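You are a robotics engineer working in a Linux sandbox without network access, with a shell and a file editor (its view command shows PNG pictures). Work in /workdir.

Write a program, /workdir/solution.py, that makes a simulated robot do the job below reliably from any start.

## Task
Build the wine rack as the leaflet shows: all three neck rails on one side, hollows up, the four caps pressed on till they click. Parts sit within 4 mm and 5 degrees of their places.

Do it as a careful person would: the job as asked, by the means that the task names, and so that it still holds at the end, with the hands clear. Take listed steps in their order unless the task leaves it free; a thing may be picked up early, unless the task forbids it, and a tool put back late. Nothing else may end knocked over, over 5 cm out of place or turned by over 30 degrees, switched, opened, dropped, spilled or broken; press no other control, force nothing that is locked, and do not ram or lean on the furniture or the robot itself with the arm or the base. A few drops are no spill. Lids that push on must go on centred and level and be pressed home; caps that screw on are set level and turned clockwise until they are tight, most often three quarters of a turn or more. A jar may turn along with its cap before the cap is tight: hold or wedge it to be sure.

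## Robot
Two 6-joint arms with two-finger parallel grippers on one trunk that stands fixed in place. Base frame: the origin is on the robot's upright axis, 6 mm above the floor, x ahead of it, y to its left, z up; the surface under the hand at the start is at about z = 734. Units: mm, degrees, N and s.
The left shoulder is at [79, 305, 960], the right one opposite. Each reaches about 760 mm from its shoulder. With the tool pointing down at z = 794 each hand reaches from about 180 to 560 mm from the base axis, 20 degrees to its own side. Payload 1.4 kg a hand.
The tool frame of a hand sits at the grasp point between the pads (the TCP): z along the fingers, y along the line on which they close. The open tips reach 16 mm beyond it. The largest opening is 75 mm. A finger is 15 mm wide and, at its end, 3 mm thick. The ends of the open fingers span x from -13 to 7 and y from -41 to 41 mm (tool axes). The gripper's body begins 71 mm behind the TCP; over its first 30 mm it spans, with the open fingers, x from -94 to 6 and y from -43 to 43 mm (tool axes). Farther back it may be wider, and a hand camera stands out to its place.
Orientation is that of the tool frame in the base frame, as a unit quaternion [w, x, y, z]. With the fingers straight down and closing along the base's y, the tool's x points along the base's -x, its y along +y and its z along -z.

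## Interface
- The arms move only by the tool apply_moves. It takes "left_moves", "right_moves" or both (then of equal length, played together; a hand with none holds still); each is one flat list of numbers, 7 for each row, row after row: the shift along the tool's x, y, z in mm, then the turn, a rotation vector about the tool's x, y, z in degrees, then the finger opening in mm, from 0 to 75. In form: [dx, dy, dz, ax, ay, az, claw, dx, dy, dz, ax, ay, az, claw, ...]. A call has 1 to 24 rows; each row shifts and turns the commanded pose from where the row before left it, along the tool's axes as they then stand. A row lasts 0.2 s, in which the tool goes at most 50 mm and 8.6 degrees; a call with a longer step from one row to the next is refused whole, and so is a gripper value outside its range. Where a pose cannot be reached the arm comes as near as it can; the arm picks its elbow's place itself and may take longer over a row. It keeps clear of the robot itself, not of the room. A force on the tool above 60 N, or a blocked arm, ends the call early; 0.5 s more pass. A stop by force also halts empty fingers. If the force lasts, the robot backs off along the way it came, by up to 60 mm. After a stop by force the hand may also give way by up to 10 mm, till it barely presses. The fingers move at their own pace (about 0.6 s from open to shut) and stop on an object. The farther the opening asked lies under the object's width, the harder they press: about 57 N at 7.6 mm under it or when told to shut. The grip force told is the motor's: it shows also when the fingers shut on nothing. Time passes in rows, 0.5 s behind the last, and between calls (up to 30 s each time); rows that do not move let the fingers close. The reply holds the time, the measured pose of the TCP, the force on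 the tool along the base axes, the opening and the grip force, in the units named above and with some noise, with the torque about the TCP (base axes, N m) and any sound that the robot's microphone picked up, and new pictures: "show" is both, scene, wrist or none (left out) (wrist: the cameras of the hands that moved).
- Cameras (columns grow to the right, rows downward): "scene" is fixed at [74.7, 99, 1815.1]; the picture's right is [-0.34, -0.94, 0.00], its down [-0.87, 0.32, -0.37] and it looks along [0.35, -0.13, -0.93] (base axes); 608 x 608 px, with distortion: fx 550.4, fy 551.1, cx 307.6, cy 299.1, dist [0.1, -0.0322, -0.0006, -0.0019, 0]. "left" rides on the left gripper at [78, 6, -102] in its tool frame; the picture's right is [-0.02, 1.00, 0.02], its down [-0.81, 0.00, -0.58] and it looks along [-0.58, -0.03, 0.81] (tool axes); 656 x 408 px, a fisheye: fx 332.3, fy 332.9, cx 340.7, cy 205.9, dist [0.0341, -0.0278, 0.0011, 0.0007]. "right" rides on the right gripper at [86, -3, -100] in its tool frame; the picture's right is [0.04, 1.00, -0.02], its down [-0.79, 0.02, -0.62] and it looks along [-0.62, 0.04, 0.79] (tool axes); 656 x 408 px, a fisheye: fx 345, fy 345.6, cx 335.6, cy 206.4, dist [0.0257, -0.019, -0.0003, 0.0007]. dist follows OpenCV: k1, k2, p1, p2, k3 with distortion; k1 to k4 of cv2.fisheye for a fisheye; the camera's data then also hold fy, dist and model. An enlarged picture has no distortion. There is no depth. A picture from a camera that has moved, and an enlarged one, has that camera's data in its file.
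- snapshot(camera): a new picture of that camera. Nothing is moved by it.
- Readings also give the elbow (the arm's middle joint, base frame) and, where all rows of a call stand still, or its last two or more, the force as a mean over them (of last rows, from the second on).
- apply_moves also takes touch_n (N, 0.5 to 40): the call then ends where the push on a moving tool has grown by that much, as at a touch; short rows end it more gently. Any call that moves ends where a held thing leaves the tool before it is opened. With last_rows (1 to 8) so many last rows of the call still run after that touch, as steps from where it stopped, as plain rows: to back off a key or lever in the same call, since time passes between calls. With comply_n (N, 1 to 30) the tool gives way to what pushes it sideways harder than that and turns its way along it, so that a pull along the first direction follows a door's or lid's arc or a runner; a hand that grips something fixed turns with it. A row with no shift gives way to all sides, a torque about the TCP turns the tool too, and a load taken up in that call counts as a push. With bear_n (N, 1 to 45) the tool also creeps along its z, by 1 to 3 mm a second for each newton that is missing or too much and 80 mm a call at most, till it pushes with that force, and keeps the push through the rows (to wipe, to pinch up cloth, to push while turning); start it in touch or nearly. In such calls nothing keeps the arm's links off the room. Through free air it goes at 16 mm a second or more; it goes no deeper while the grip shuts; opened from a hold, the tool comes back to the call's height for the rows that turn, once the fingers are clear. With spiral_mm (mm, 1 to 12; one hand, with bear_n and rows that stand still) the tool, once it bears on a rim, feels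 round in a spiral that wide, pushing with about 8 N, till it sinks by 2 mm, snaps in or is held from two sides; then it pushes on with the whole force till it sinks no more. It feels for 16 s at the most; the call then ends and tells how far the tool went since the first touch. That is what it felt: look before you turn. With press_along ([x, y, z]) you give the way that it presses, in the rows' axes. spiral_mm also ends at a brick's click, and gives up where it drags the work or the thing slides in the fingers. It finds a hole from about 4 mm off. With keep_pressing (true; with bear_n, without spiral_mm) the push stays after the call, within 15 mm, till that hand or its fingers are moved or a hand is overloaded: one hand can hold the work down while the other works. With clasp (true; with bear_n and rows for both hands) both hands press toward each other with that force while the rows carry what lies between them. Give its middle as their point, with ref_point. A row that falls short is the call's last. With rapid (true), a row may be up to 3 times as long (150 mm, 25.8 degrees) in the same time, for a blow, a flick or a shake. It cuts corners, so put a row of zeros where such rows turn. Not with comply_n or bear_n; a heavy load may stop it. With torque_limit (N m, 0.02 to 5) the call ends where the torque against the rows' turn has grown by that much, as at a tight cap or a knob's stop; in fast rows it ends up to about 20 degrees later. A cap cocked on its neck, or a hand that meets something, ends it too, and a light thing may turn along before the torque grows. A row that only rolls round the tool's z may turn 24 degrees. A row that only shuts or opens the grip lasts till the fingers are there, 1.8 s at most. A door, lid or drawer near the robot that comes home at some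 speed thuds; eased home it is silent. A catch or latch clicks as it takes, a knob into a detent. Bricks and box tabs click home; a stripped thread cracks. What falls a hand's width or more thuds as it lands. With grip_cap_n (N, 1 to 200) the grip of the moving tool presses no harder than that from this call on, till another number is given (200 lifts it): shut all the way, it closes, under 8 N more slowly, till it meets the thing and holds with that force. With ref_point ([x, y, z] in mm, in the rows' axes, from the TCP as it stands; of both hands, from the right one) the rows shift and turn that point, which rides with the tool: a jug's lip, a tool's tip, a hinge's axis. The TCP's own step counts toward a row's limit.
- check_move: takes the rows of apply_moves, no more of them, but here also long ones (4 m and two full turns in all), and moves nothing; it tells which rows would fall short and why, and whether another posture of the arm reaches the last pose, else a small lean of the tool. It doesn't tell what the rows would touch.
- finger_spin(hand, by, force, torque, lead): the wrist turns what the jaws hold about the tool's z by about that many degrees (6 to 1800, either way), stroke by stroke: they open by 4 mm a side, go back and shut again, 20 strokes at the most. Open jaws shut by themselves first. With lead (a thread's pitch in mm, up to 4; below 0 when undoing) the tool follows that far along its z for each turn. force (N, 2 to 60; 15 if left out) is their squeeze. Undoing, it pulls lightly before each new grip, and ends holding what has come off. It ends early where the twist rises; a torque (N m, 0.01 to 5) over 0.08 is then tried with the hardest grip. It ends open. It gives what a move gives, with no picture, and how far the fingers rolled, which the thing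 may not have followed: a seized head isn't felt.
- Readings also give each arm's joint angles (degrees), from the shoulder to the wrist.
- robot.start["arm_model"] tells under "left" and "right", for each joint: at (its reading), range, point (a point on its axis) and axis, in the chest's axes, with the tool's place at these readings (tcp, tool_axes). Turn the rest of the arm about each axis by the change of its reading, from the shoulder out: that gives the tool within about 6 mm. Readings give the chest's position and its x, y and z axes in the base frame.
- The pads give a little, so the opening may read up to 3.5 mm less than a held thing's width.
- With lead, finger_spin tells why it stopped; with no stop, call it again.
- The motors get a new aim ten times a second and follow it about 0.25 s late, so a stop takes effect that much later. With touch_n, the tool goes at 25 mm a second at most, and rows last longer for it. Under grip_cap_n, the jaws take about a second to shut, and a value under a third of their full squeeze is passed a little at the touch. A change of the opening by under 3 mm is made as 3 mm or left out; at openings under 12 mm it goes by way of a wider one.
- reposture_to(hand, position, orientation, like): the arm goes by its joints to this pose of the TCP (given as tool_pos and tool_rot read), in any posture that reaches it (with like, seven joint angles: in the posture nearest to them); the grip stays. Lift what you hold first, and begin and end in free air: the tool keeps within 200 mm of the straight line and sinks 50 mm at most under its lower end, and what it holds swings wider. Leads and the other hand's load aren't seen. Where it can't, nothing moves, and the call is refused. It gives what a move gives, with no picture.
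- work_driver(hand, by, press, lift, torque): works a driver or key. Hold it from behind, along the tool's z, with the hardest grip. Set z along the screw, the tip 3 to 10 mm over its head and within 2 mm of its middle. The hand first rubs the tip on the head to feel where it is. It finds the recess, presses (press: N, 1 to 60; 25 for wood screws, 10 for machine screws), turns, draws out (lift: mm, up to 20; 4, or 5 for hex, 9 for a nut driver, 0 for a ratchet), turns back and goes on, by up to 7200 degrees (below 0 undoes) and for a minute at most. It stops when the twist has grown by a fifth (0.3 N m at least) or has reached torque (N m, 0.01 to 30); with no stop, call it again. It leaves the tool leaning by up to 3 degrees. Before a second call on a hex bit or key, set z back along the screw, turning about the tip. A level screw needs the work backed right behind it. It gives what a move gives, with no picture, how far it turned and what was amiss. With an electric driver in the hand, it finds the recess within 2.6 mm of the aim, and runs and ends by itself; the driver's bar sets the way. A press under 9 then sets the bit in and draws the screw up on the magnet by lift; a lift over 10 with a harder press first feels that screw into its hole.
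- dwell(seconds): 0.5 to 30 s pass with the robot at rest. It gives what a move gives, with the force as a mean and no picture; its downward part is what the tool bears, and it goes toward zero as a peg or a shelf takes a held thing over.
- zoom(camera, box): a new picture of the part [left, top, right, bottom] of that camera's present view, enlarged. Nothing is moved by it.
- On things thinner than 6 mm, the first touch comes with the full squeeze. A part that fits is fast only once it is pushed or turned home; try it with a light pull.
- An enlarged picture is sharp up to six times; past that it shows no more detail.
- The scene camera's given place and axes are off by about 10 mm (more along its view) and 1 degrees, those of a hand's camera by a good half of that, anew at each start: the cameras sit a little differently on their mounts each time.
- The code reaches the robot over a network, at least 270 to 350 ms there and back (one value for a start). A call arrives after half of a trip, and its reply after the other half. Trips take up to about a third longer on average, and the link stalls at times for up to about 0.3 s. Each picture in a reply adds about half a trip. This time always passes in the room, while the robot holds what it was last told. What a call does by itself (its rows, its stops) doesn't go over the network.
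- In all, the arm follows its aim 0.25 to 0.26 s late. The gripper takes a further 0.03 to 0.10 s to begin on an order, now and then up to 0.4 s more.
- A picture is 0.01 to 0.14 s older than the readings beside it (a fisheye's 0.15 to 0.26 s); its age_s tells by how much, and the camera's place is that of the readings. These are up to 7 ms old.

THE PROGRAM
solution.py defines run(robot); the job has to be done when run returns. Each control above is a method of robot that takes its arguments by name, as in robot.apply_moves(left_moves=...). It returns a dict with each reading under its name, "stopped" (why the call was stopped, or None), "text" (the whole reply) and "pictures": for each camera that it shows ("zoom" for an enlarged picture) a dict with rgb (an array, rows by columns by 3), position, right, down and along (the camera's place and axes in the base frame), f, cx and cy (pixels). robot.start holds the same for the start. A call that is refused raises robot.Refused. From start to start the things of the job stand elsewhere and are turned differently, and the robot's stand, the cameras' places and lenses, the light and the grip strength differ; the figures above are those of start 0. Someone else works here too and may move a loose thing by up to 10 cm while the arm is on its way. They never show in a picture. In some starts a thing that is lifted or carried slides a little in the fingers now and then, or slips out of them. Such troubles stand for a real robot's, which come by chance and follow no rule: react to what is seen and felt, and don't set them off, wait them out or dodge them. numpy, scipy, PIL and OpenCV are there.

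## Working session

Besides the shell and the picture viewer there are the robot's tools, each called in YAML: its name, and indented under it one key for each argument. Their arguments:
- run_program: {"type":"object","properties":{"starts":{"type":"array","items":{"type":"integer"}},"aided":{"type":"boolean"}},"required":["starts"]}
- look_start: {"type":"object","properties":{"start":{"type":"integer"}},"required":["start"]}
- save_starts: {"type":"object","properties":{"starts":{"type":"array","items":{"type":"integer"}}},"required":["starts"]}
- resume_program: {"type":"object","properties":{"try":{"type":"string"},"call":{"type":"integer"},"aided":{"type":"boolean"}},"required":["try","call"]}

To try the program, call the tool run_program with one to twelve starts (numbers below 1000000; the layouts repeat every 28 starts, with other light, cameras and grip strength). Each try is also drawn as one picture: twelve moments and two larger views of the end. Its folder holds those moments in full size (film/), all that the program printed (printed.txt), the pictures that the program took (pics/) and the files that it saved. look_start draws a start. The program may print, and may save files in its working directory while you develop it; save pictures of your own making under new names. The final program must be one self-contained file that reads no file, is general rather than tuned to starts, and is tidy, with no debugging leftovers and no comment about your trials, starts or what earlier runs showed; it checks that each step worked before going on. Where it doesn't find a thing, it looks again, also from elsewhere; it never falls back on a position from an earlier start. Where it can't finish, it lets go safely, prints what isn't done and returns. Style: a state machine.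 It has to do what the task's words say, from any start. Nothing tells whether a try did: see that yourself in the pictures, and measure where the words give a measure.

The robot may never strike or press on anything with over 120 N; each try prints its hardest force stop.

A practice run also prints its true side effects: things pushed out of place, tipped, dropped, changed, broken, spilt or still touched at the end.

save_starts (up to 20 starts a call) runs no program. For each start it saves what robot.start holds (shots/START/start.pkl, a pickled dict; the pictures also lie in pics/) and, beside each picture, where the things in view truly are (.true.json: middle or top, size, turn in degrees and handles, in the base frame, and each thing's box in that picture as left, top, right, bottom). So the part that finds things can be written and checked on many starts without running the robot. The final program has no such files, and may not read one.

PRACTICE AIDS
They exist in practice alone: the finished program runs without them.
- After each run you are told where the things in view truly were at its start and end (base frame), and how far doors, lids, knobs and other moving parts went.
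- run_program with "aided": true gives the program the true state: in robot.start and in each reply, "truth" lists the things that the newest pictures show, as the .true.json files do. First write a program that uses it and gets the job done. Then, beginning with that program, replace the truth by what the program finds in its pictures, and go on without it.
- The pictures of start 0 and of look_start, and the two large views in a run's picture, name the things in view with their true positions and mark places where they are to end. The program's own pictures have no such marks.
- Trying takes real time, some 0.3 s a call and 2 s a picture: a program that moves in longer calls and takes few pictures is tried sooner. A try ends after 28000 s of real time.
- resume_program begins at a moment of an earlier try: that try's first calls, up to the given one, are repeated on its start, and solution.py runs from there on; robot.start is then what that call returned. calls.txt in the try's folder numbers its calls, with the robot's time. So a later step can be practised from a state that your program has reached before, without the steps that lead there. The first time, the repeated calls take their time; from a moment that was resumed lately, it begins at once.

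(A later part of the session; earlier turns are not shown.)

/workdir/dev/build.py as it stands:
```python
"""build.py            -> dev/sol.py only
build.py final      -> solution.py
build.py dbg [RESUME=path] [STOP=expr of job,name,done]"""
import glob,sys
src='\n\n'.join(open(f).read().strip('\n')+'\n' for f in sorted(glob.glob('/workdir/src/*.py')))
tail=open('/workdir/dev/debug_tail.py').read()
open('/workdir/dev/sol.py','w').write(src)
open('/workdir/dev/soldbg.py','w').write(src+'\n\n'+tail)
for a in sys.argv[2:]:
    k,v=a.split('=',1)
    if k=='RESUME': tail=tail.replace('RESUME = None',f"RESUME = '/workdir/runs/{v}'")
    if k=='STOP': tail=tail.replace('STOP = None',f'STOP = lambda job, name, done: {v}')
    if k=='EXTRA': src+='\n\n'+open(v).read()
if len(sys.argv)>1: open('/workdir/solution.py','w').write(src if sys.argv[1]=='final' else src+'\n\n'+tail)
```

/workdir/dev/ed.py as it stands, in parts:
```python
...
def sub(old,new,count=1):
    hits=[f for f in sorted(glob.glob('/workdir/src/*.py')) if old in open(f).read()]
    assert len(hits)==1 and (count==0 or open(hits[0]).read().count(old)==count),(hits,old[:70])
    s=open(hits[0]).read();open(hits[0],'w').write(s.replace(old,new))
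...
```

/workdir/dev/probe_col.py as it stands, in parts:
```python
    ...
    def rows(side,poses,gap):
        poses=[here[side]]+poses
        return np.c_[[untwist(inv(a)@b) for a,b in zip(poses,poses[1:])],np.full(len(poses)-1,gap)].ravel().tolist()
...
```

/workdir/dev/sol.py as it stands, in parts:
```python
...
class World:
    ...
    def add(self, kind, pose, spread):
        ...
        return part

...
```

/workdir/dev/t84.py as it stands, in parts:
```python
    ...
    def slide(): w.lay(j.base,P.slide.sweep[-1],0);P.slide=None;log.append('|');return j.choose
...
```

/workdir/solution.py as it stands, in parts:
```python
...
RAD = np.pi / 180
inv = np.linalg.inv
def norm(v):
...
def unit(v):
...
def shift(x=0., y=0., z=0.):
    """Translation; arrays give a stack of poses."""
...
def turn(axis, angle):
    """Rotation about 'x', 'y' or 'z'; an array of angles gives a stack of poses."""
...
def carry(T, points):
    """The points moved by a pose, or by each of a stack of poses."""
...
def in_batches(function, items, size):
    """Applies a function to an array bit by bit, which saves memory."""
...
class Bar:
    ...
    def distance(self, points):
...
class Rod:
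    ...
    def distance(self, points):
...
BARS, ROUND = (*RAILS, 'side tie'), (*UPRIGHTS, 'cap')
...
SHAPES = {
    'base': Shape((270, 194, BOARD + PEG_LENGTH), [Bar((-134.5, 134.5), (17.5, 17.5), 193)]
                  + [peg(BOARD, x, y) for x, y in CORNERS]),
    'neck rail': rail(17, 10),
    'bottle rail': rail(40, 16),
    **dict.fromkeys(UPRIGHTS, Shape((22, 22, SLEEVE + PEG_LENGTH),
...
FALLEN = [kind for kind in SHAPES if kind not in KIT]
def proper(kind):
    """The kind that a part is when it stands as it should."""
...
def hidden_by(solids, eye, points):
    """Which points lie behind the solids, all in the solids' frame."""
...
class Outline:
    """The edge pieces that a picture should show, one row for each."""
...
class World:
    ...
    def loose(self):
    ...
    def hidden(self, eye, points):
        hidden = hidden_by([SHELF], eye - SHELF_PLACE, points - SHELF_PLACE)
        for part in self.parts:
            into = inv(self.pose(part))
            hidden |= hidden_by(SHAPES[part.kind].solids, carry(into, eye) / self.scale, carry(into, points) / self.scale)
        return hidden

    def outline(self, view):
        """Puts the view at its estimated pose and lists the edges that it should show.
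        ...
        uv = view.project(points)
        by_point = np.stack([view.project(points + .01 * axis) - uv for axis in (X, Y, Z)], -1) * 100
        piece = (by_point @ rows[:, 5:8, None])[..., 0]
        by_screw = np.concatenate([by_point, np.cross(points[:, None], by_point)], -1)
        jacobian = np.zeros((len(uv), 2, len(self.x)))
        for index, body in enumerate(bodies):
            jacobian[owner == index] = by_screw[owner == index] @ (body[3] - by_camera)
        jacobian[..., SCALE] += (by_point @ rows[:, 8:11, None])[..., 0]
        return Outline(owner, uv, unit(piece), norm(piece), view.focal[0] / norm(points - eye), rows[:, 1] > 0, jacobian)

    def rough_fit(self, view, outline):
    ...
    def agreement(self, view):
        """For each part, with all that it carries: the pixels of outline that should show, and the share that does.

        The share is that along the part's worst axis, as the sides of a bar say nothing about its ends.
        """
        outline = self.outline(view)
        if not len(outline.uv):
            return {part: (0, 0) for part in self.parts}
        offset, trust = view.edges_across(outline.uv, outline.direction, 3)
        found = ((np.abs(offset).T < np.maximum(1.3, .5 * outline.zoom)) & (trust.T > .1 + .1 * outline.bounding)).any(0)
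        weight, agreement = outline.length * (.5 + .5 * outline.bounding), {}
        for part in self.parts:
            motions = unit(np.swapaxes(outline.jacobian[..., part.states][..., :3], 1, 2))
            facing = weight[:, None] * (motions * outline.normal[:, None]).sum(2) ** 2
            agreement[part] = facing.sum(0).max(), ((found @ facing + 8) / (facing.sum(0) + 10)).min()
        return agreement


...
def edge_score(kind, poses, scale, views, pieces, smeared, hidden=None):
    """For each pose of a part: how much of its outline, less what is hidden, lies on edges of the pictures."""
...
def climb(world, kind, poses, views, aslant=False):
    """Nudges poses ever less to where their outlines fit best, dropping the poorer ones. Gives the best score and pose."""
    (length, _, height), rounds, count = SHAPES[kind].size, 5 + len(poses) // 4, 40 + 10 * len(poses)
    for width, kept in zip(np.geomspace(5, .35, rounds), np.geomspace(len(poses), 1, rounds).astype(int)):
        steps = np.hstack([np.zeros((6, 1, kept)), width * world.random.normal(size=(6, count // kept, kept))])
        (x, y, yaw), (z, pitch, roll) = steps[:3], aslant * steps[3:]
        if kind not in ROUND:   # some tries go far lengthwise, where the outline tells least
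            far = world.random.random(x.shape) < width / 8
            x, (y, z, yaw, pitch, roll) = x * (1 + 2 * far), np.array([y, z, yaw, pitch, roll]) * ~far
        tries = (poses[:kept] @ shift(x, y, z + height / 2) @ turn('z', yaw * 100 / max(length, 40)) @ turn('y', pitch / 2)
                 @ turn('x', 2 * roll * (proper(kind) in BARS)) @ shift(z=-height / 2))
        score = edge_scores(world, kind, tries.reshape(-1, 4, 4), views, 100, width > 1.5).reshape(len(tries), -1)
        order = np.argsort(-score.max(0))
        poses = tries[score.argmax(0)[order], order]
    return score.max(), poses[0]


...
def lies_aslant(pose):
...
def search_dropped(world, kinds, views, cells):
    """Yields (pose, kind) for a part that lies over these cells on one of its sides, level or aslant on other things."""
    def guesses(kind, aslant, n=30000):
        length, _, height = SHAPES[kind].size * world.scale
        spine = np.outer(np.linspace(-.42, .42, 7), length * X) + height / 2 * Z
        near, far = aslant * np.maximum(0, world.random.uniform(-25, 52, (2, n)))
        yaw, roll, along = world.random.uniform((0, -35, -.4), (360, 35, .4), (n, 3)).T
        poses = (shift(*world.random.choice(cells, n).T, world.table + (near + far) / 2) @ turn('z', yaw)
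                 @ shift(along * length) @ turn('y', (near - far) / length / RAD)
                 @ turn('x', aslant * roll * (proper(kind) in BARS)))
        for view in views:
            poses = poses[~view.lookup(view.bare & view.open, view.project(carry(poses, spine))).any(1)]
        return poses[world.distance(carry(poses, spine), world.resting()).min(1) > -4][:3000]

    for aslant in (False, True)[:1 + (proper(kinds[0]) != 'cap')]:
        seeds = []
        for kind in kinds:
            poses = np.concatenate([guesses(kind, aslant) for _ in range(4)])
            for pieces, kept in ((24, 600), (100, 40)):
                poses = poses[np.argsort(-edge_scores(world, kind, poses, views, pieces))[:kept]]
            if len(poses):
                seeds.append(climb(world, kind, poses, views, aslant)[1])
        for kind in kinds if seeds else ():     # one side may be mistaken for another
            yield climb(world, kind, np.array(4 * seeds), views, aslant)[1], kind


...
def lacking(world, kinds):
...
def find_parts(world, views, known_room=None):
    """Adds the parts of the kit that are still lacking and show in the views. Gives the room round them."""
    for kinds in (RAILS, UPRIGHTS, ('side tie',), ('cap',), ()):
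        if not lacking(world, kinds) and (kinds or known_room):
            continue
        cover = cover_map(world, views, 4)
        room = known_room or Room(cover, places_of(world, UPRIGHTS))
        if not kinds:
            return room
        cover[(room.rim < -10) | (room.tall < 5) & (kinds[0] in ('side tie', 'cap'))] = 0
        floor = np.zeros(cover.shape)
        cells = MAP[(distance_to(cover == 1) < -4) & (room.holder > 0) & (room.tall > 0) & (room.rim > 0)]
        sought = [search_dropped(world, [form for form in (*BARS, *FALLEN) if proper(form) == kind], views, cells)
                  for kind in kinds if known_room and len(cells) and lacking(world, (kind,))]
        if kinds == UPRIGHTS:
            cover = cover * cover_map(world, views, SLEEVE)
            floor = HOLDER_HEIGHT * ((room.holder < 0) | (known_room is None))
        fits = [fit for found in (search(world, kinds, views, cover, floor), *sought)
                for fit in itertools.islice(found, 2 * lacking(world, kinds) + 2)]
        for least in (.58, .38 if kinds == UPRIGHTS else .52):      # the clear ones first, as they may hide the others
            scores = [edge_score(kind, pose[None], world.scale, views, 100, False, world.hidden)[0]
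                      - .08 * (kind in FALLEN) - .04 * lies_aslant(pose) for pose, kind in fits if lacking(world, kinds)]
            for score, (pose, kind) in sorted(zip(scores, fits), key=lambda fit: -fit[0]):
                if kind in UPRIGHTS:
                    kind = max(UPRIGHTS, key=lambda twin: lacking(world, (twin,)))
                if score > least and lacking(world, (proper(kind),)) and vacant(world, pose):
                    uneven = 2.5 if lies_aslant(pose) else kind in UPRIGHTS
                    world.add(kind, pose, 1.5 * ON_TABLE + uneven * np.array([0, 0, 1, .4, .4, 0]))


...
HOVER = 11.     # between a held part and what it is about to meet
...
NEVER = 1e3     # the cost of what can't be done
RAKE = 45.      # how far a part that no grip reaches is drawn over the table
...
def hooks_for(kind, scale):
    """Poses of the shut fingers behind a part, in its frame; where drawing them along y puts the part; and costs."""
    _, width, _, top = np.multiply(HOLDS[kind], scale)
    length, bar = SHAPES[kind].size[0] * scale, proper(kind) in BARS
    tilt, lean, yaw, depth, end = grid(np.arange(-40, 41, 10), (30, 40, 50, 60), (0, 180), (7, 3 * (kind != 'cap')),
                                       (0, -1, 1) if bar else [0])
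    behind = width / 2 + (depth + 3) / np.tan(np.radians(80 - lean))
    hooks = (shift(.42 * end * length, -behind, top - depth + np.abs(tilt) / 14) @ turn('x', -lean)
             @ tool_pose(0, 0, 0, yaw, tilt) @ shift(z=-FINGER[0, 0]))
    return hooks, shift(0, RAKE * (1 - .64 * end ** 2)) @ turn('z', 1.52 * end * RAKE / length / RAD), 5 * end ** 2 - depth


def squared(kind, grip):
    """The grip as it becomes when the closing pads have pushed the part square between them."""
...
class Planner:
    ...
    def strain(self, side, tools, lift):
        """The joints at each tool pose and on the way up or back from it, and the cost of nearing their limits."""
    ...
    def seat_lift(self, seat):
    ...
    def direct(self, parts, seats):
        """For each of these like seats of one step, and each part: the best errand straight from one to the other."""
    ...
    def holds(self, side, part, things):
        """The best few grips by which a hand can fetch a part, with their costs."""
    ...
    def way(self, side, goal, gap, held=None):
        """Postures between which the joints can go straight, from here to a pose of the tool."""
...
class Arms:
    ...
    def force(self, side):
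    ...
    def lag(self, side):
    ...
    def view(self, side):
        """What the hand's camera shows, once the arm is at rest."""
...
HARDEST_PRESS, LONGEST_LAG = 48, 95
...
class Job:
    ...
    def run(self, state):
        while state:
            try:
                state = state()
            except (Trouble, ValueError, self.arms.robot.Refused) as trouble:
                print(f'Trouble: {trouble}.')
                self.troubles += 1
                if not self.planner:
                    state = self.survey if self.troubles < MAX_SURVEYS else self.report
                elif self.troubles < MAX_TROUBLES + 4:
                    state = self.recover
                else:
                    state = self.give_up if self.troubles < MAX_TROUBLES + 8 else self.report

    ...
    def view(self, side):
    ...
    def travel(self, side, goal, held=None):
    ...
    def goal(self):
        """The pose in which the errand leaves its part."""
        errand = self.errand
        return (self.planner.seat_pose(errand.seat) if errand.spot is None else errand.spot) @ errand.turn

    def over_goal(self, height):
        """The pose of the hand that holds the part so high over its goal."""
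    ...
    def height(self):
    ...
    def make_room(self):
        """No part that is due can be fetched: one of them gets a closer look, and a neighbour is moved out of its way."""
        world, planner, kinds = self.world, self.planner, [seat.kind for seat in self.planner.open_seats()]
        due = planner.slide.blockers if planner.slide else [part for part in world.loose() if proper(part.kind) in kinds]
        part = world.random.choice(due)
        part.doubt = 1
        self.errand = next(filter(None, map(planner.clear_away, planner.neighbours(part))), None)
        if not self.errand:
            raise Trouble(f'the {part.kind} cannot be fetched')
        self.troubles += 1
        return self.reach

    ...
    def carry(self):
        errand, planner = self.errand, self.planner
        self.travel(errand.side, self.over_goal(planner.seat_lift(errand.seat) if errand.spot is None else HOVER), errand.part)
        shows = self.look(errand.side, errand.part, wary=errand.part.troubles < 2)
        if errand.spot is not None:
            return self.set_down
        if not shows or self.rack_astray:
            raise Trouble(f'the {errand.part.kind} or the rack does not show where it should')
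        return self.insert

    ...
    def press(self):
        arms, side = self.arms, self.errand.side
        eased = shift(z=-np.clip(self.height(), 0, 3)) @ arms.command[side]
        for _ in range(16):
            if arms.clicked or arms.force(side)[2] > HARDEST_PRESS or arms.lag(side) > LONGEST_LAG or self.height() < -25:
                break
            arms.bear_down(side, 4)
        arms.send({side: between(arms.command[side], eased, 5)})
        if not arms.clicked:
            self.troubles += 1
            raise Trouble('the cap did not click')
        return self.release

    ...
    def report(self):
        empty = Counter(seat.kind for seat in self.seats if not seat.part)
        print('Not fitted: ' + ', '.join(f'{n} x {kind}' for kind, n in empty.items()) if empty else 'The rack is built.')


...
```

```bash
cd /workdir; sed -n 261,478p src/60_plan.py
```

```text
        for side, way in itertools.product(SIDES, turns_of(part.kind)):
            spots = pose @ way @ drawn @ inv(way)
            q, cost = self.strain(side, pose @ way @ shift(0, (0, RAKE)) @ hooks[:, None], None)
            fit = np.flatnonzero((cost.max(1) < NEVER) & (self.room_for(part, spots) > 8))
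            rooms = self.clearance(side, q[fit].reshape(-1, 6), 0, world.resting(but=part)).reshape(-1, 6).min(1)
            errands += [Errand(NEVER / 2 + price[i] + cost[i].sum() - room, side, part, way @ hooks[i], np.eye(4), seat,
                               spots[i], RAKE * (pose @ way)[:2, 1]) for i, room in zip(fit, rooms) if room > 2]
        return min(errands, default=None)

    def holds(self, side, part, things):
        """The best few grips by which a hand can fetch a part, with their costs."""
        if part.holder != 'table':
            return [(0, self.world.grip(part))] * (part.holder == side)
        grips, price = grips_for(part.kind, self.world.scale, awkward=True)
        pick, starts = self.picking(side, part, grips, things)
        return [(pick[i] + price[i], starts[i] @ grips[i]) for i in np.argsort(pick + price)[:6] if pick[i] < NEVER]

    def detour(self, part, seat):
        """The best errand to a spot that brings a part nearer to going into its seat; None if there is none."""
        kind, things, held = part.kind, self.world.resting(but=part), part.holder != 'table'
        holds = {side: self.holds(side, part, things) for side in SIDES}
        if not any(holds.values()):
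            hemmed_in = seat not in self.open_seats() and any(self.holds(side, part, []) for side in SIDES)
            return None if hemmed_in or kind in BY_PEG else self.raking(part, seat)
        (spots, cramped), (grips, price) = self.spots(part), grips_for(seat.kind, self.world.scale)
        onward, errands = NEVER / (1 + (held or kind in FALLEN)) + np.abs(spots[:, 0, 3] - 400) / 20, []
        for side in SIDES:      # the cost of going on from each spot: to the seat, or with a hand that has no hold yet
            place = price + self.placing(side, seat, grips)[0]
            fit = np.argsort(place)[:3]
            for extra, about in [(0, self.surroundings(seat))] + [(DETOUR, [])] * (not holds[side]):
                pick = self.access(side, seat.kind, spots, grips[fit], things + about)[0]
                onward = np.minimum(onward, (pick + place[fit]).min(1) + extra)
        endings = [(kind, np.eye(4), onward)]
        if kind in FALLEN:      # it is stood up, or else laid down again so that it can be
            endings = [(SHAPES[kind].before, scaled(SHAPES[kind].righted, self.world.scale), onward)]
            if held or part.detours < 3 and all(cost > 4 for side in SIDES for cost, _ in holds[side]):
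                grips, price = grips_for(kind, self.world.scale)
                again = [self.access(side, kind, spots, grips[np.argsort(price)[:12]], things)[0] for side in SIDES]
                endings.append((kind, np.eye(4), np.min(again, (0, 2)) + .6 * NEVER))
        for side, (becomes, stance, onward) in itertools.product(SIDES, endings if len(spots) else ()):
            for cost, grip in holds[side]:      # in standing a bar up, the lower finger may rest on the table
                tool = shift(z=5 * (becomes != kind and proper(kind) in BARS)) @ stance @ (grip if held else squared(kind, grip))
                put, ends = self.access(side, becomes, spots, tool[None], things)
                total = cost + put[:, 0] + cramped + onward
                i = total.argmin()
                errands.append(Errand(total[i], side, part, grip, ends[i, 0] @ stance, seat, spots[i]))
        return min((errand for errand in errands if errand.cost < NEVER), default=None)

    def clear_away(self, part):
        return self.detour(part, next(seat for seat in self.seats if seat.kind == proper(part.kind) and not seat.part))

    def neighbours(self, part):
        """The loose parts that may keep the hand from this one, the nearest first."""
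        world = self.world
        points = carry(world.pose(part), part_balls(part.kind, world.scale)[:, :3])
        gaps = {other: world.distance(points, [(other.kind, world.pose(other))], 150.).min() for other in world.loose()}
        return sorted((other for other in gaps if other is not part and gaps[other] < 150), key=gaps.get)

    def share_out(self):
        """Allots the loose parts to the empty seats, those near the rack to the early ones. Gives the direct errands."""
        world, errands = self.world, []
        for kind in KIT:
            parts = [part for part in world.loose() if part.kind == kind]
            steps = filter(None, ([seat for seat in step if seat.kind == kind and not seat.part] for step in self.steps))
            table = [row for seats in steps for row in self.direct(parts, seats)][:len(parts)]
            if table:
                cost = [[min(errand.cost, DETOUR) + norm((world.pose(errand.part) - self.seat_pose(errand.seat))[:2, 3])
                         / (100 + errand.seat.anchor[2, 3]) for errand in row] for row in table]
                errands += [table[i][j] for i, j in zip(*linear_sum_assignment(cost))]
        return errands

    def next_errand(self):
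        """What to do next; None if nothing can be done. Detours come early, as the growing rack blocks them."""
        errands, seats = self.share_out(), self.open_seats()
        ready = [errand for errand in errands if errand.seat in seats and errand.cost <= DETOUR]
        for errand in errands:
            if errand.cost > DETOUR and (not ready if errand.seat in seats else errand.part.detours < 3):
                detour = self.detour(errand.part, errand.seat)
                if detour and detour < errand:
                    return detour

        def hemmed_in(errand):
            grips, others = grips_for(errand.seat.kind, self.world.scale)[0], self.rack(set(seats) - {errand.seat})
            return self.placing(errand.side, errand.seat, grips, others)[0].min()

        possible = ready or [errand for errand in errands if errand.seat in seats and errand.cost < NEVER]
        return max(possible, key=hemmed_in, default=None)

    def stand_cost(self, bases):
        """How hard the top seats are to reach for each pose of the base, with a little for changing hands."""
        cost, steps, scale = np.zeros(len(bases)), self.steps, self.world.scale
        for k, seat in ((k, seat) for k in (-2, -3, -1) for seat in steps[k]):
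            grips, price = grips_for(seat.kind, self.world.scale)
            tools = (scaled(seat.anchor, scale) @ turns_of(seat.kind)[:, None] @ grips).reshape(-1, 4, 4)
            costs, below = [], [(lower.kind, scaled(lower.anchor, scale)) for lower in sum(steps[:k], [])]
            for side in SIDES:
                balls = hand_balls(40, self.world.mount(side))
                room = self.world.distance(carry(tools, balls[:, :3]), below)
                fit = np.flatnonzero((room - balls[:, 3]).min(1) > 5)
                fit = fit[np.resize(grips[:, 0, 2] > .15, len(tools))[fit] | (seat.kind in BARS)][::-2]
                extra = np.resize(price, len(tools))[fit] + ((side == 'left') != (seat.kind in RAILS))
                costs.append(in_batches(
                    lambda some: (self.strain(side, some[:, None] @ tools[fit], self.seat_lift(seat))[1] + extra).min(1),
                    bases[cost < NEVER], 100))
            cost[cost < NEVER] += np.min(costs, 0)
        return cost

    def plan_slide(self):
        """Settles where the base should stand to have all seats in reach, and how to get it there."""
        world, room, start = self.world, self.room, self.world.pose(self.world.parts[0])
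        plan = np.transpose(grid(np.linspace(-.5, .5, 7), np.linspace(-.5, .5, 5), [0])) * SHAPES['base'].size

        def sweeps_of(moves):
            x, y, yaw = np.moveaxis(np.linspace(0, moves, 7, axis=1), 2, 0)
            return shift(x, y) @ start @ turn('z', yaw)

        def effort(moves):
            points = carry(sweeps_of(moves)[:, 1:], plan * world.scale)
            free = np.minimum(on_map(room.holder, points), on_map(room.tall, points)).min(2) > np.linspace(6, 25, 6)
            overhang = np.maximum(0, -on_map(room.rim, points[:, -1]).min(1))
            possible = free.all(1) & (overhang < 35) & (points[:, -1, :, 0].min(1) > 195)
            return np.where(possible, 4 + overhang / 8 + norm(moves * (.01, .01, .04)), NEVER)

        def in_the_way(part, sweeps):
            """Which sweeps would meet a part, or leave no room for the fingers beside one that is needed last."""
            points = carry(inv(sweeps[:, 1:]) @ world.pose(part), part_balls(part.kind, world.scale)[:, :3])
            gaps = SHAPES['base'].solids[0].distance(points / world.scale).min(2)
            return (gaps.min(1) < 21) | (gaps[:, -1] < 40) & (part.kind in ('side tie', 'cap'))

        moves = world.random.uniform((290, -100, -50), (470, 330, 50), (16000, 3)) - (*start[:2, 3], 0)
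        cost = in_batches(effort, moves, 1000)
        moves[0] = cost[0] = 0
        sweeps, cost = sweeps_of(moves[cost < NEVER][:1500]), cost[cost < NEVER][:1500]
        met = np.array([in_the_way(part, sweeps) for part in world.parts[1:]])
        cost += 3 * met.sum(0) + self.stand_cost(sweeps[:, -1])
        for i in itertools.takewhile(lambda i: cost[i] < NEVER, np.argsort(cost)[:40]):
            blockers = list(itertools.compress(world.parts[1:], met[:, i]))
            things = [(part.kind, world.pose(part)) for part in world.parts[1:] if part not in blockers]
            self.slide = Slide(sweeps[i], blockers, self.two_hands(sweeps[i, ::2], things)) if i else None
            if (not i or self.slide.grips) and all(map(self.clear_away, blockers)):
                return
        self.slide = None

    def two_hands(self, sweep, things):
        """For each hand a grip on a peg of the base that serves all along the sweep; None if there is none."""
        grips, price = (values[7::2] for values in grips_for('base', self.world.scale))
        pegs = shift(*np.transpose(CORNERS) * self.world.scale)
        grips = (pegs[:, None, None] @ turns_of('base')[:, None] @ grips).reshape(-1, 4, 4)
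        options = []
        for side in SIDES:
            q, cost = self.strain(side, sweep @ grips[:, None], BY_PEG['base'])
            cost = cost.max(1) + np.resize(price, len(cost))
            for i, pose in enumerate(sweep):
                fit = np.flatnonzero(cost < NEVER)
                cost[fit] += NEVER * (self.clearance(side, q[fit, i, 0], 40, things + [('base', pose)]) < 10)
            options.append([(cost[i], grips[i], self.body(side, q[i, :, ::2].reshape(-1, 6), 40))
                            for i in np.flatnonzero(cost < NEVER)])
        for left, right in sorted(itertools.product(*options), key=lambda pair: pair[0][0] + pair[1][0])[:3000]:
            if self.apart(left[2], right[2]).min() > 30:
                return {'left': left[1], 'right': right[1]}
        return None

    def lookout(self, target):
        """A hand, and a roomy pose for it from which its camera sees this point."""
        world, options = self.world, []
        yaw, tilt, aside, distance = world.random.uniform((-180, -15, -80, 130), (180, 60, 80, 330), (600, 4)).T
        poses = tool_pose(*target, yaw, tilt) @ shift(0, aside, -distance)
        for side in SIDES:
            q = world.joints(side, poses)
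            fit = np.flatnonzero(world.joint_room(side, q) > 8)
            for i, room in zip(fit, self.clearance(side, q[fit], 75, world.resting())):
                if room > 25:
                    options.append((distance[i] + abs(tilt[i]) - 2 * min(room, 60) + world.random.uniform(0, 100), side, i))
        for _, side, i in sorted(options):
            if not world.hidden((poses[i] @ world.mount(side))[:3, 3], target[None])[0]:
                return side, poses[i]
        raise Trouble('there is no place to look from')

    def way(self, side, goal, gap, held=None):
        """Postures between which the joints can go straight, from here to a pose of the tool."""
        world, things = self.world, self.world.resting()
        ends = np.array([world.hand(side), goal])
        steps = shift(z=np.arange(0, 250, 30))[:, None]
        aside = shift(*world.random.uniform((-90, -90, 0), (90, 90, 70), (40, 3)).T)[:, None]
        raised = world.joints(side, np.r_[steps @ ends, ends @ inv(steps[1:4]), aside @ ends])
        if not np.isfinite(raised[0]).all():
            raise Trouble('a pose is out of reach')
        radius, z, tilt, share, roll = world.random.uniform((150, 830, 0, -.2, -.3), (500, 1150, 60, 1.2, 1.3), (150, 5)).T
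        extra = joints_for(side, tool_pose(FOOT[side][0] + radius, FOOT[side][1], z, 0, tilt))
        extra[:, [0, 5]] = raised[0, 0, [0, 5]] + np.c_[share, roll] * (raised[0, 1] - raised[0, 0])[[0, 5]]
        nodes = np.r_[raised.reshape(-1, 6)[2:], extra]
        nodes = np.r_[raised[0], nodes[world.joint_room(side, nodes) > 1]]
        tight = np.minimum(self.clearance(side, raised[0], gap, things, held, world.readings) - 1.5, 6)
        if tight[1] < -6:
            raise Trouble('there is no room for the arm')

        def free(q):
            away = np.maximum(0, norm((q[:, None] - raised[0]) * JOINT_TRAVEL) - 90)
            needed = np.minimum((tight + .15 * away).min(1), 20)
            return self.clearance(side, q, gap, things, held, world.readings) > needed

        nodes = nodes[free(nodes) | (np.arange(len(nodes)) < 2)]
        lengths = norm((nodes[:, None] - nodes) * JOINT_TRAVEL) + 30
        checked = set()
        for _ in range(2000):
            before = dijkstra(lengths, indices=1, return_predecessors=True)[1]
            if before[0] < 0:
                break
            path = [0]
            while path[-1] != 1:
                path.append(before[path[-1]])
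            for i, j in set(zip(path, path[1:])) - checked:
                checked.add((i, j))
                if not free(np.linspace(nodes[i], nodes[j], int(lengths[i, j] / 12) + 1)[1:-1]).all():
                    lengths[i, j] = lengths[j, i] = np.inf
            if np.isfinite(lengths[path[:-1], path[1:]]).all():
                return nodes[path]
        raise Trouble('there is no clear way for the arm')
```

```bash
cd /workdir; awk 'length>120 {print FILENAME":"FNR": "length}' src/*.py; python -m pyflakes --version; python -m pycodestyle --version; python - <<'E'
import re,ast,collections
src=open('/workdir/dev/sol.py').read()
t=ast.parse(src)
names=collections.Counter(re.findall(r'[A-Za-z_][A-Za-z_0-9]*',src))
defs=set()
for n in ast.walk(t):
    if isinstance(n,(ast.FunctionDef,ast.ClassDef)): defs.add(n.name)
    if isinstance(n,ast.Name) and isinstance(n.ctx,ast.Store): defs.add(n.id)
    if isinstance(n,ast.alias): defs.add(n.asname or n.name)
    if isinstance(n,ast.Attribute) and isinstance(n.ctx,ast.Store): defs.add(n.attr)
print([d for d in defs if names[d]<2])
# unused locals / args
for f in ast.walk(t):
    if isinstance(f,ast.FunctionDef):
        st={n.id for n in ast.walk(f) if isinstance(n,ast.Name) and isinstance(n.ctx,ast.Store)}|{a.arg for a in f.args.args}
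        ld={n.id for n in ast.walk(f) if isinstance(n,ast.Name) and isinstance(n.ctx,ast.Load)}
        u=st-ld-{'_','self'}
        if u: print(f.name,u)
E
```

```text
src/40_world.py:230: 122
src/40_world.py:266: 121
src/40_world.py:374: 121
src/50_find.py:84: 123
src/50_find.py:92: 123
src/50_find.py:143: 121
src/50_find.py:252: 121
src/60_plan.py:66: 123
src/60_plan.py:302: 129
src/60_plan.py:320: 121
src/60_plan.py:324: 121
src/60_plan.py:363: 121
src/60_plan.py:433: 124
src/60_plan.py:448: 123
src/80_job.py:191: 122
src/80_job.py:193: 121
src/80_job.py:268: 127
src/80_job.py:317: 122
src/80_job.py:449: 122
['__lt__']
python3.13: No module named pyflakes
python3.13: No module named pycodestyle
```

```bash
cd /workdir; cat dev/ed.py; cat dev/debug_tail.py; cat dev/sumr.sh
```

```text
import glob
def sub(old,new,count=1):
    hits=[f for f in sorted(glob.glob('/workdir/src/*.py')) if old in open(f).read()]
    assert len(hits)==1 and (count==0 or open(hits[0]).read().count(old)==count),(hits,old[:70])
    s=open(hits[0]).read();open(hits[0],'w').write(s.replace(old,new))
def block(start,end,new):
    """replace from `start` up to (not including) `end`; end=None -> end of file"""
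    hits=[f for f in sorted(glob.glob('/workdir/src/*.py')) if start in open(f).read()]
    assert len(hits)==1,(hits,start)
    s=open(hits[0]).read();assert s.count(start)==1,start
    i=s.index(start);j=len(s) if end is None else s.index(end,i+len(start))
    open(hits[0],'w').write(s[:i]+new+s[j:])
# ================= DEBUG TAIL (not part of the final program)
import pickle as _pk, zlib as _zl, time as _tm, traceback as _tb, os as _os
RESUME = None
STOP = None
np.set_printoptions(suppress=True, precision=1, linewidth=200, floatmode='fixed')
_D = dict(n=0, job=None, rec=[], t0=_tm.time(), save=True)
_real_run = run
def _f(v): return '[' + ' '.join(f'{x:.1f}' for x in v) + ']'
class _Rec:
    def __init__(s, robot): s.robot, s.start, s.Refused = robot, robot.start, robot.Refused
    def __getattr__(s, name):
        def call(**kw):
            try: r = getattr(s.robot, name)(**kw)
            finally: _D['n'] += 1
            _D['rec'].append((_D['n'], name, kw, {**r, 'pictures': {k: {a: b for a, b in p.items() if a != 'rgb'} for k, p in r.get('pictures', {}).items()}}))
            odd = [l for l in r['text'].split('\n') if not l.startswith(('clock', 'left_', 'right_', 'chest', 'left joints', 'right joints', 'picture', 'head pan')) and 'pics/' not in l]
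            j = _D['job']; msg = ''
            for side in SIDES:
                if side + '_moves' in kw:
                    w = j.world; old = w.readings[side]; w.readings[side] = read_pose(r, side)
                    msg += f" {side[0]}{len(kw[side + '_moves']) // 7} gap{r[side + '_finger_gap']} F{_f(r.get(side + '_mean force', r[side + '_force']))}"
                    try:
                        e = j.errand
                        if e and e.side == side and e.part in w.parts:
                            if e.part.holder == side: msg += ' goal' + _f(untwist(inv(j.goal()) @ w.pose(e.part)))
                            elif e.part.holder == 'table': msg += ' grip' + _f(untwist(inv(w.pose(e.part) @ e.grip) @ w.hand(side)))
                    except Exception as ex: msg += repr(ex)
                    w.readings[side] = old
            print(f"  {_D['n']}{msg}", *odd, r['stopped'] or '')
            return r
        return call
_observe = World.observe
def _obs(w, view, *a, **k):
    j = _D['job']; hand = lambda: w.hand_frame(view.side, view.reading)[0]
    watch = [p for p in ([j.base] + ([j.errand.part] if j.errand else [])) if p in w.parts] if j and j.planner else []
    before = [inv(hand()) @ w.pose(p) for p in watch]
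    A = _observe(w, view, *a, **k)
    if watch: print('    see', *(f"{p.kind}({A[p][0]:.0f},{A[p][1]:.2f}){_f(untwist(inv(b) @ inv(hand()) @ w.pose(p)))}" for p, b in zip(watch, before)),
                    'low:', *(f'{p.kind[0]}{w.parts.index(p)}({l:.0f},{s:.2f})' for p, (l, s) in A.items() if l > 60 and s < .5), f's{w.scale:.4f}', *(f'D{w.parts.index(p)}={p.doubt:.1f}' for p in w.parts if p.doubt > .3))
    return A
World.observe = _obs
def _dump(job, name):
    robot, reply = job.arms.robot, job.arms.reply
    job.arms.robot, job.arms.reply = None, {**reply, 'pictures': {}}
    room = job.planner.room
    if not _os.path.exists('room.pkl'): open('room.pkl', 'wb').write(_zl.compress(_pk.dumps(room.__dict__)))
    job.planner.room = None
    class P(_pk.Pickler):
        def persistent_id(s, o): return o.__name__ if isinstance(o, type) and globals().get(o.__name__) is o and o.__module__ == Job.__module__ else None
    with open(f"ck{_D['n']:04d}_{name}.pkl", 'wb') as f: P(f).dump(job.__dict__)
    job.arms.robot, job.arms.reply, job.planner.room = robot, reply, room
def _load(path):
    class U(_pk.Unpickler):
        def persistent_load(s, name): return globals()[name]
    job = Job.__new__(Job); job.__dict__ = U(open(path, 'rb')).load()
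    job.planner.room = Room.__new__(Room); job.planner.room.__dict__ = _pk.loads(_zl.decompress(open(_os.path.dirname(path) + '/room.pkl', 'rb').read()))
    return job
class _Stop(BaseException): pass
def _state(name):
    f = getattr(Job, name)
    def g(job, *a):
        _D['job'] = job; e = job.errand; done = sum(bool(s.part) for s in job.seats)
        info = f"{e.side} {e.part.kind} cost {e.cost:.0f} tilt {np.degrees(np.arcsin(-e.grip[2, 0])):.0f} lean {np.degrees(np.arcsin(e.grip[2, 1])):.0f} at {_f(e.grip[:3, 3])} from {_f(job.world.pose(e.part)[:3, 3])} to {'seat' if e.spot is None else 'spot'} {_f(job.goal()[:3, 3])}" if e and name == 'reach' else ''
        print(f"{name.upper()} #{_D['n']} done {done} t{_tm.time() - _D['t0']:.0f} {info}", *a, flush=True)
        if _D['save'] and job.planner and name in ('choose', 'grasp', 'insert', 'press', 'search', 'recover', 'set_down', 'inspect', 'finish'): _dump(job, name)
        if STOP and STOP(job, name, done): raise _Stop
        try: return f(job, *a)
        except (Trouble, ValueError) as t:
            print('TROUBLE', t, [x.name for x in _tb.extract_tb(t.__traceback__)][1:]); raise
    setattr(Job, name, g)
_names = list(Job.__dict__)
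for _n in _names[_names.index('survey'):]:
    if not _n.startswith('_'): _state(_n)
def run(robot):
    robot = _Rec(robot)
    try:
        if RESUME:
            job = _D['job'] = _load(RESUME); fresh = Job(robot)
            for a, b in ((job, fresh), (job.arms, fresh.arms), (job.world, fresh.world)): a.__dict__ = {**b.__dict__, **a.__dict__}
            if not isinstance(job.last_seen, list): job.last_seen = [] if job.last_seen is None else [job.last_seen]
            job.arms.robot = robot; _D['n'] = int(RESUME.split('/ck')[1][:4])
            job.run(getattr(job, RESUME.split('/ck')[1][5:-4]))
        else: _real_run(robot)
    except _Stop: print('STOPPED')
    except Exception: print('CRASH', _tb.format_exc())
    if _D['save']:
        _pk.dump(({**robot.start, 'pictures': {}}, _D['rec']), open('rec.pkl', 'wb'))
        print(f"END t{_tm.time() - _D['t0']:.0f} cpu{_tm.process_time():.0f}" + '\n' * 3000)
#!/bin/bash
for d in /workdir/runs/$1*; do echo "== $(basename $d) snaps $(grep -c snap $d/printed.txt) $(grep -E '^END|rack is built|Not fitted' $d/printed.txt | tr '\n' ' ')"; grep -E '^[A-Z_]+ #|TROUBLE|CRASH|thud' $d/printed.txt | grep -B1 -E 'TROUBLE|CRASH|^SEARCH|^FIND_RACK|thud' | grep -v '^--' | cut -c1-${2:-150} | head -${3:-30}; done
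```

```bash
cd /workdir/dev; cat > /tmp/e1.py <<'E'
from ed import *
sub("""            into = inv(self.pose(part))
            hidden |= hidden_by(SHAPES[part.kind].solids, carry(into, eye) / self.scale, carry(into, points) / self.scale)
""","""            into, solids = inv(self.pose(part)), SHAPES[part.kind].solids
            hidden |= hidden_by(solids, carry(into, eye) / self.scale, carry(into, points) / self.scale)
""")
sub("""        return Outline(owner, uv, unit(piece), norm(piece), view.focal[0] / norm(points - eye), rows[:, 1] > 0, jacobian)
""","""        zoom = view.focal[0] / norm(points - eye)
        return Outline(owner, uv, unit(piece), norm(piece), zoom, rows[:, 1] > 0, jacobian)
""")
sub("""        found = ((np.abs(offset).T < np.maximum(1.3, .5 * outline.zoom)) & (trust.T > .1 + .1 * outline.bounding)).any(0)
""","""        close = np.abs(offset).T < np.maximum(1.3, .5 * outline.zoom)
        found = (close & (trust.T > .1 + .1 * outline.bounding)).any(0)
""")
sub('''"""Nudges poses ever less to where their outlines fit best, dropping the poorer ones. Gives the best score and pose."""''',
    '''"""Nudges poses ever less to where their outlines fit, dropping the poorer ones. Gives the best score and pose."""''')
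sub("""        tries = (poses[:kept] @ shift(x, y, z + height / 2) @ turn('z', yaw * 100 / max(length, 40)) @ turn('y', pitch / 2)
                 @ turn('x', 2 * roll * (proper(kind) in BARS)) @ shift(z=-height / 2))
""","""        tries = (poses[:kept] @ shift(x, y, z + height / 2) @ turn('z', yaw * 100 / max(length, 40))
                 @ turn('y', pitch / 2) @ turn('x', 2 * roll * (proper(kind) in BARS)) @ shift(z=-height / 2))
""")
sub('''"""Yields (pose, kind) for a part that lies over these cells on one of its sides, level or aslant on other things."""''',
    '''"""Yields (pose, kind) for a part that lies over these cells on any side, level or aslant on other things."""''')
sub("""            scores = [edge_score(kind, pose[None], world.scale, views, 100, False, world.hidden)[0]
                      - .08 * (kind in FALLEN) - .04 * lies_aslant(pose) for pose, kind in fits if lacking(world, kinds)]
""","""            scores = [edge_score(kind, pose[None], world.scale, views, 100, False, world.hidden)[0]
                      - .08 * (kind in FALLEN) - .04 * lies_aslant(pose)
                      for pose, kind in fits if lacking(world, kinds)]
""")
sub("""    return hooks, shift(0, RAKE * (1 - .64 * end ** 2)) @ turn('z', 1.52 * end * RAKE / length / RAD), 5 * end ** 2 - depth
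""","""    drawn = shift(0, RAKE * (1 - .64 * end ** 2)) @ turn('z', 1.52 * end * RAKE / length / RAD)
    return hooks, drawn, 5 * end ** 2 - depth
""")
sub("""            for cost, grip in holds[side]:      # in standing a bar up, the lower finger may rest on the table
                tool = shift(z=5 * (becomes != kind and proper(kind) in BARS)) @ stance @ (grip if held else squared(kind, grip))
""","""            slack = 5 * (becomes != kind and proper(kind) in BARS)  # in standing a bar up, a finger may touch the table
            for cost, grip in holds[side]:
                tool = shift(z=slack) @ stance @ (grip if held else squared(kind, grip))
""")
sub('''"""Allots the loose parts to the empty seats, those near the rack to the early ones. Gives the direct errands."""''',
    '''"""Allots the loose parts to the empty seats, those near the rack to the early ones. Gives direct errands."""''')
sub("""            steps = filter(None, ([seat for seat in step if seat.kind == kind and not seat.part] for step in self.steps))
            table = [row for seats in steps for row in self.direct(parts, seats)][:len(parts)]
""","""            steps = [[seat for seat in step if seat.kind == kind and not seat.part] for step in self.steps]
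            table = [row for seats in steps if seats for row in self.direct(parts, seats)][:len(parts)]
""")
sub("""                costs.append(in_batches(
                    lambda some: (self.strain(side, some[:, None] @ tools[fit], self.seat_lift(seat))[1] + extra).min(1),
                    bases[cost < NEVER], 100))
""","""
                def least_strain(some):
                    return (self.strain(side, some[:, None] @ tools[fit], self.seat_lift(seat))[1] + extra).min(1)

                costs.append(in_batches(least_strain, bases[cost < NEVER], 100))
""")
sub("""                    options.append((distance[i] + abs(tilt[i]) - 2 * min(room, 60) + world.random.uniform(0, 100), side, i))
""","""                    cost = distance[i] + abs(tilt[i]) - 2 * min(room, 60) + world.random.uniform(0, 100)
                    options.append((cost, side, i))
""")
sub("""        radius, z, tilt, share, roll = world.random.uniform((150, 830, 0, -.2, -.3), (500, 1150, 60, 1.2, 1.3), (150, 5)).T
""","""        low, high = (150, 830, 0, -.2, -.3), (500, 1150, 60, 1.2, 1.3)
        radius, z, tilt, share, roll = world.random.uniform(low, high, (150, 5)).T
""")
sub('''"""No part that is due can be fetched: one of them gets a closer look, and a neighbour is moved out of its way."""''',
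    '''"""No part that is due can be fetched: one of them gets a closer look, and a neighbour is moved away."""''')
sub("""        due = planner.slide.blockers if planner.slide else [part for part in world.loose() if proper(part.kind) in kinds]
        part = world.random.choice(due)
""","""        due = [part for part in world.loose() if proper(part.kind) in kinds]
        part = world.random.choice(planner.slide.blockers if planner.slide else due)
""")
sub("""        errand, planner = self.errand, self.planner
        self.travel(errand.side, self.over_goal(planner.seat_lift(errand.seat) if errand.spot is None else HOVER), errand.part)
""","""        errand = self.errand
        lift = self.planner.seat_lift(errand.seat) if errand.spot is None else HOVER
        self.travel(errand.side, self.over_goal(lift), errand.part)
""")
sub("""            if arms.clicked or arms.force(side)[2] > HARDEST_PRESS or arms.lag(side) > LONGEST_LAG or self.height() < -25:
                break
""","""            strained = arms.force(side)[2] > HARDEST_PRESS or arms.lag(side) > LONGEST_LAG
            if arms.clicked or strained or self.height() < -25:
                break
""")
sub("""        print('Not fitted: ' + ', '.join(f'{n} x {kind}' for kind, n in empty.items()) if empty else 'The rack is built.')
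""","""        listing = ', '.join(f'{n} x {kind}' for kind, n in empty.items())
        print(f'Not fitted: {listing}.' if empty else 'The rack is built.')
""")
sub("except (Trouble, ValueError, self.arms.robot.Refused) as trouble:","except (Trouble, self.arms.robot.Refused, LookupError, ValueError) as trouble:")
E
cp /tmp/e1.py ./e1.py; python e1.py; rm e1.py; cd ..; awk 'length>120 {print FILENAME":"FNR": "length}' src/*.py; python dev/build.py final; python -c "
import importlib.util,sys
s=importlib.util.spec_from_file_location('solution','/workdir/solution.py');m=importlib.util.module_from_spec(s);sys.modules['solution']=m;s.loader.exec_module(m);print('ok')"; wc solution.py; grep -nE '#' solution.py | grep -iE 'start|run |trial|try|seen in|earlier' ; grep -n 'print(\|open(' solution.py; cp -r src dev/src_042
```

```text
ok
  2225  14065 114537 solution.py
944:def footprint(cover, size, yaw, rim):
999:    prints = (footprint(cover, SHAPES['base'].size[:2] * world.scale, yaw, 24) for yaw in yaws)
1020:        inside, around = footprint(cover, size, yaw, 8)
1799:                print(f'Trouble: {trouble}.')
2220:        print(f'Not fitted: {listing}.' if empty else 'The rack is built.')
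```

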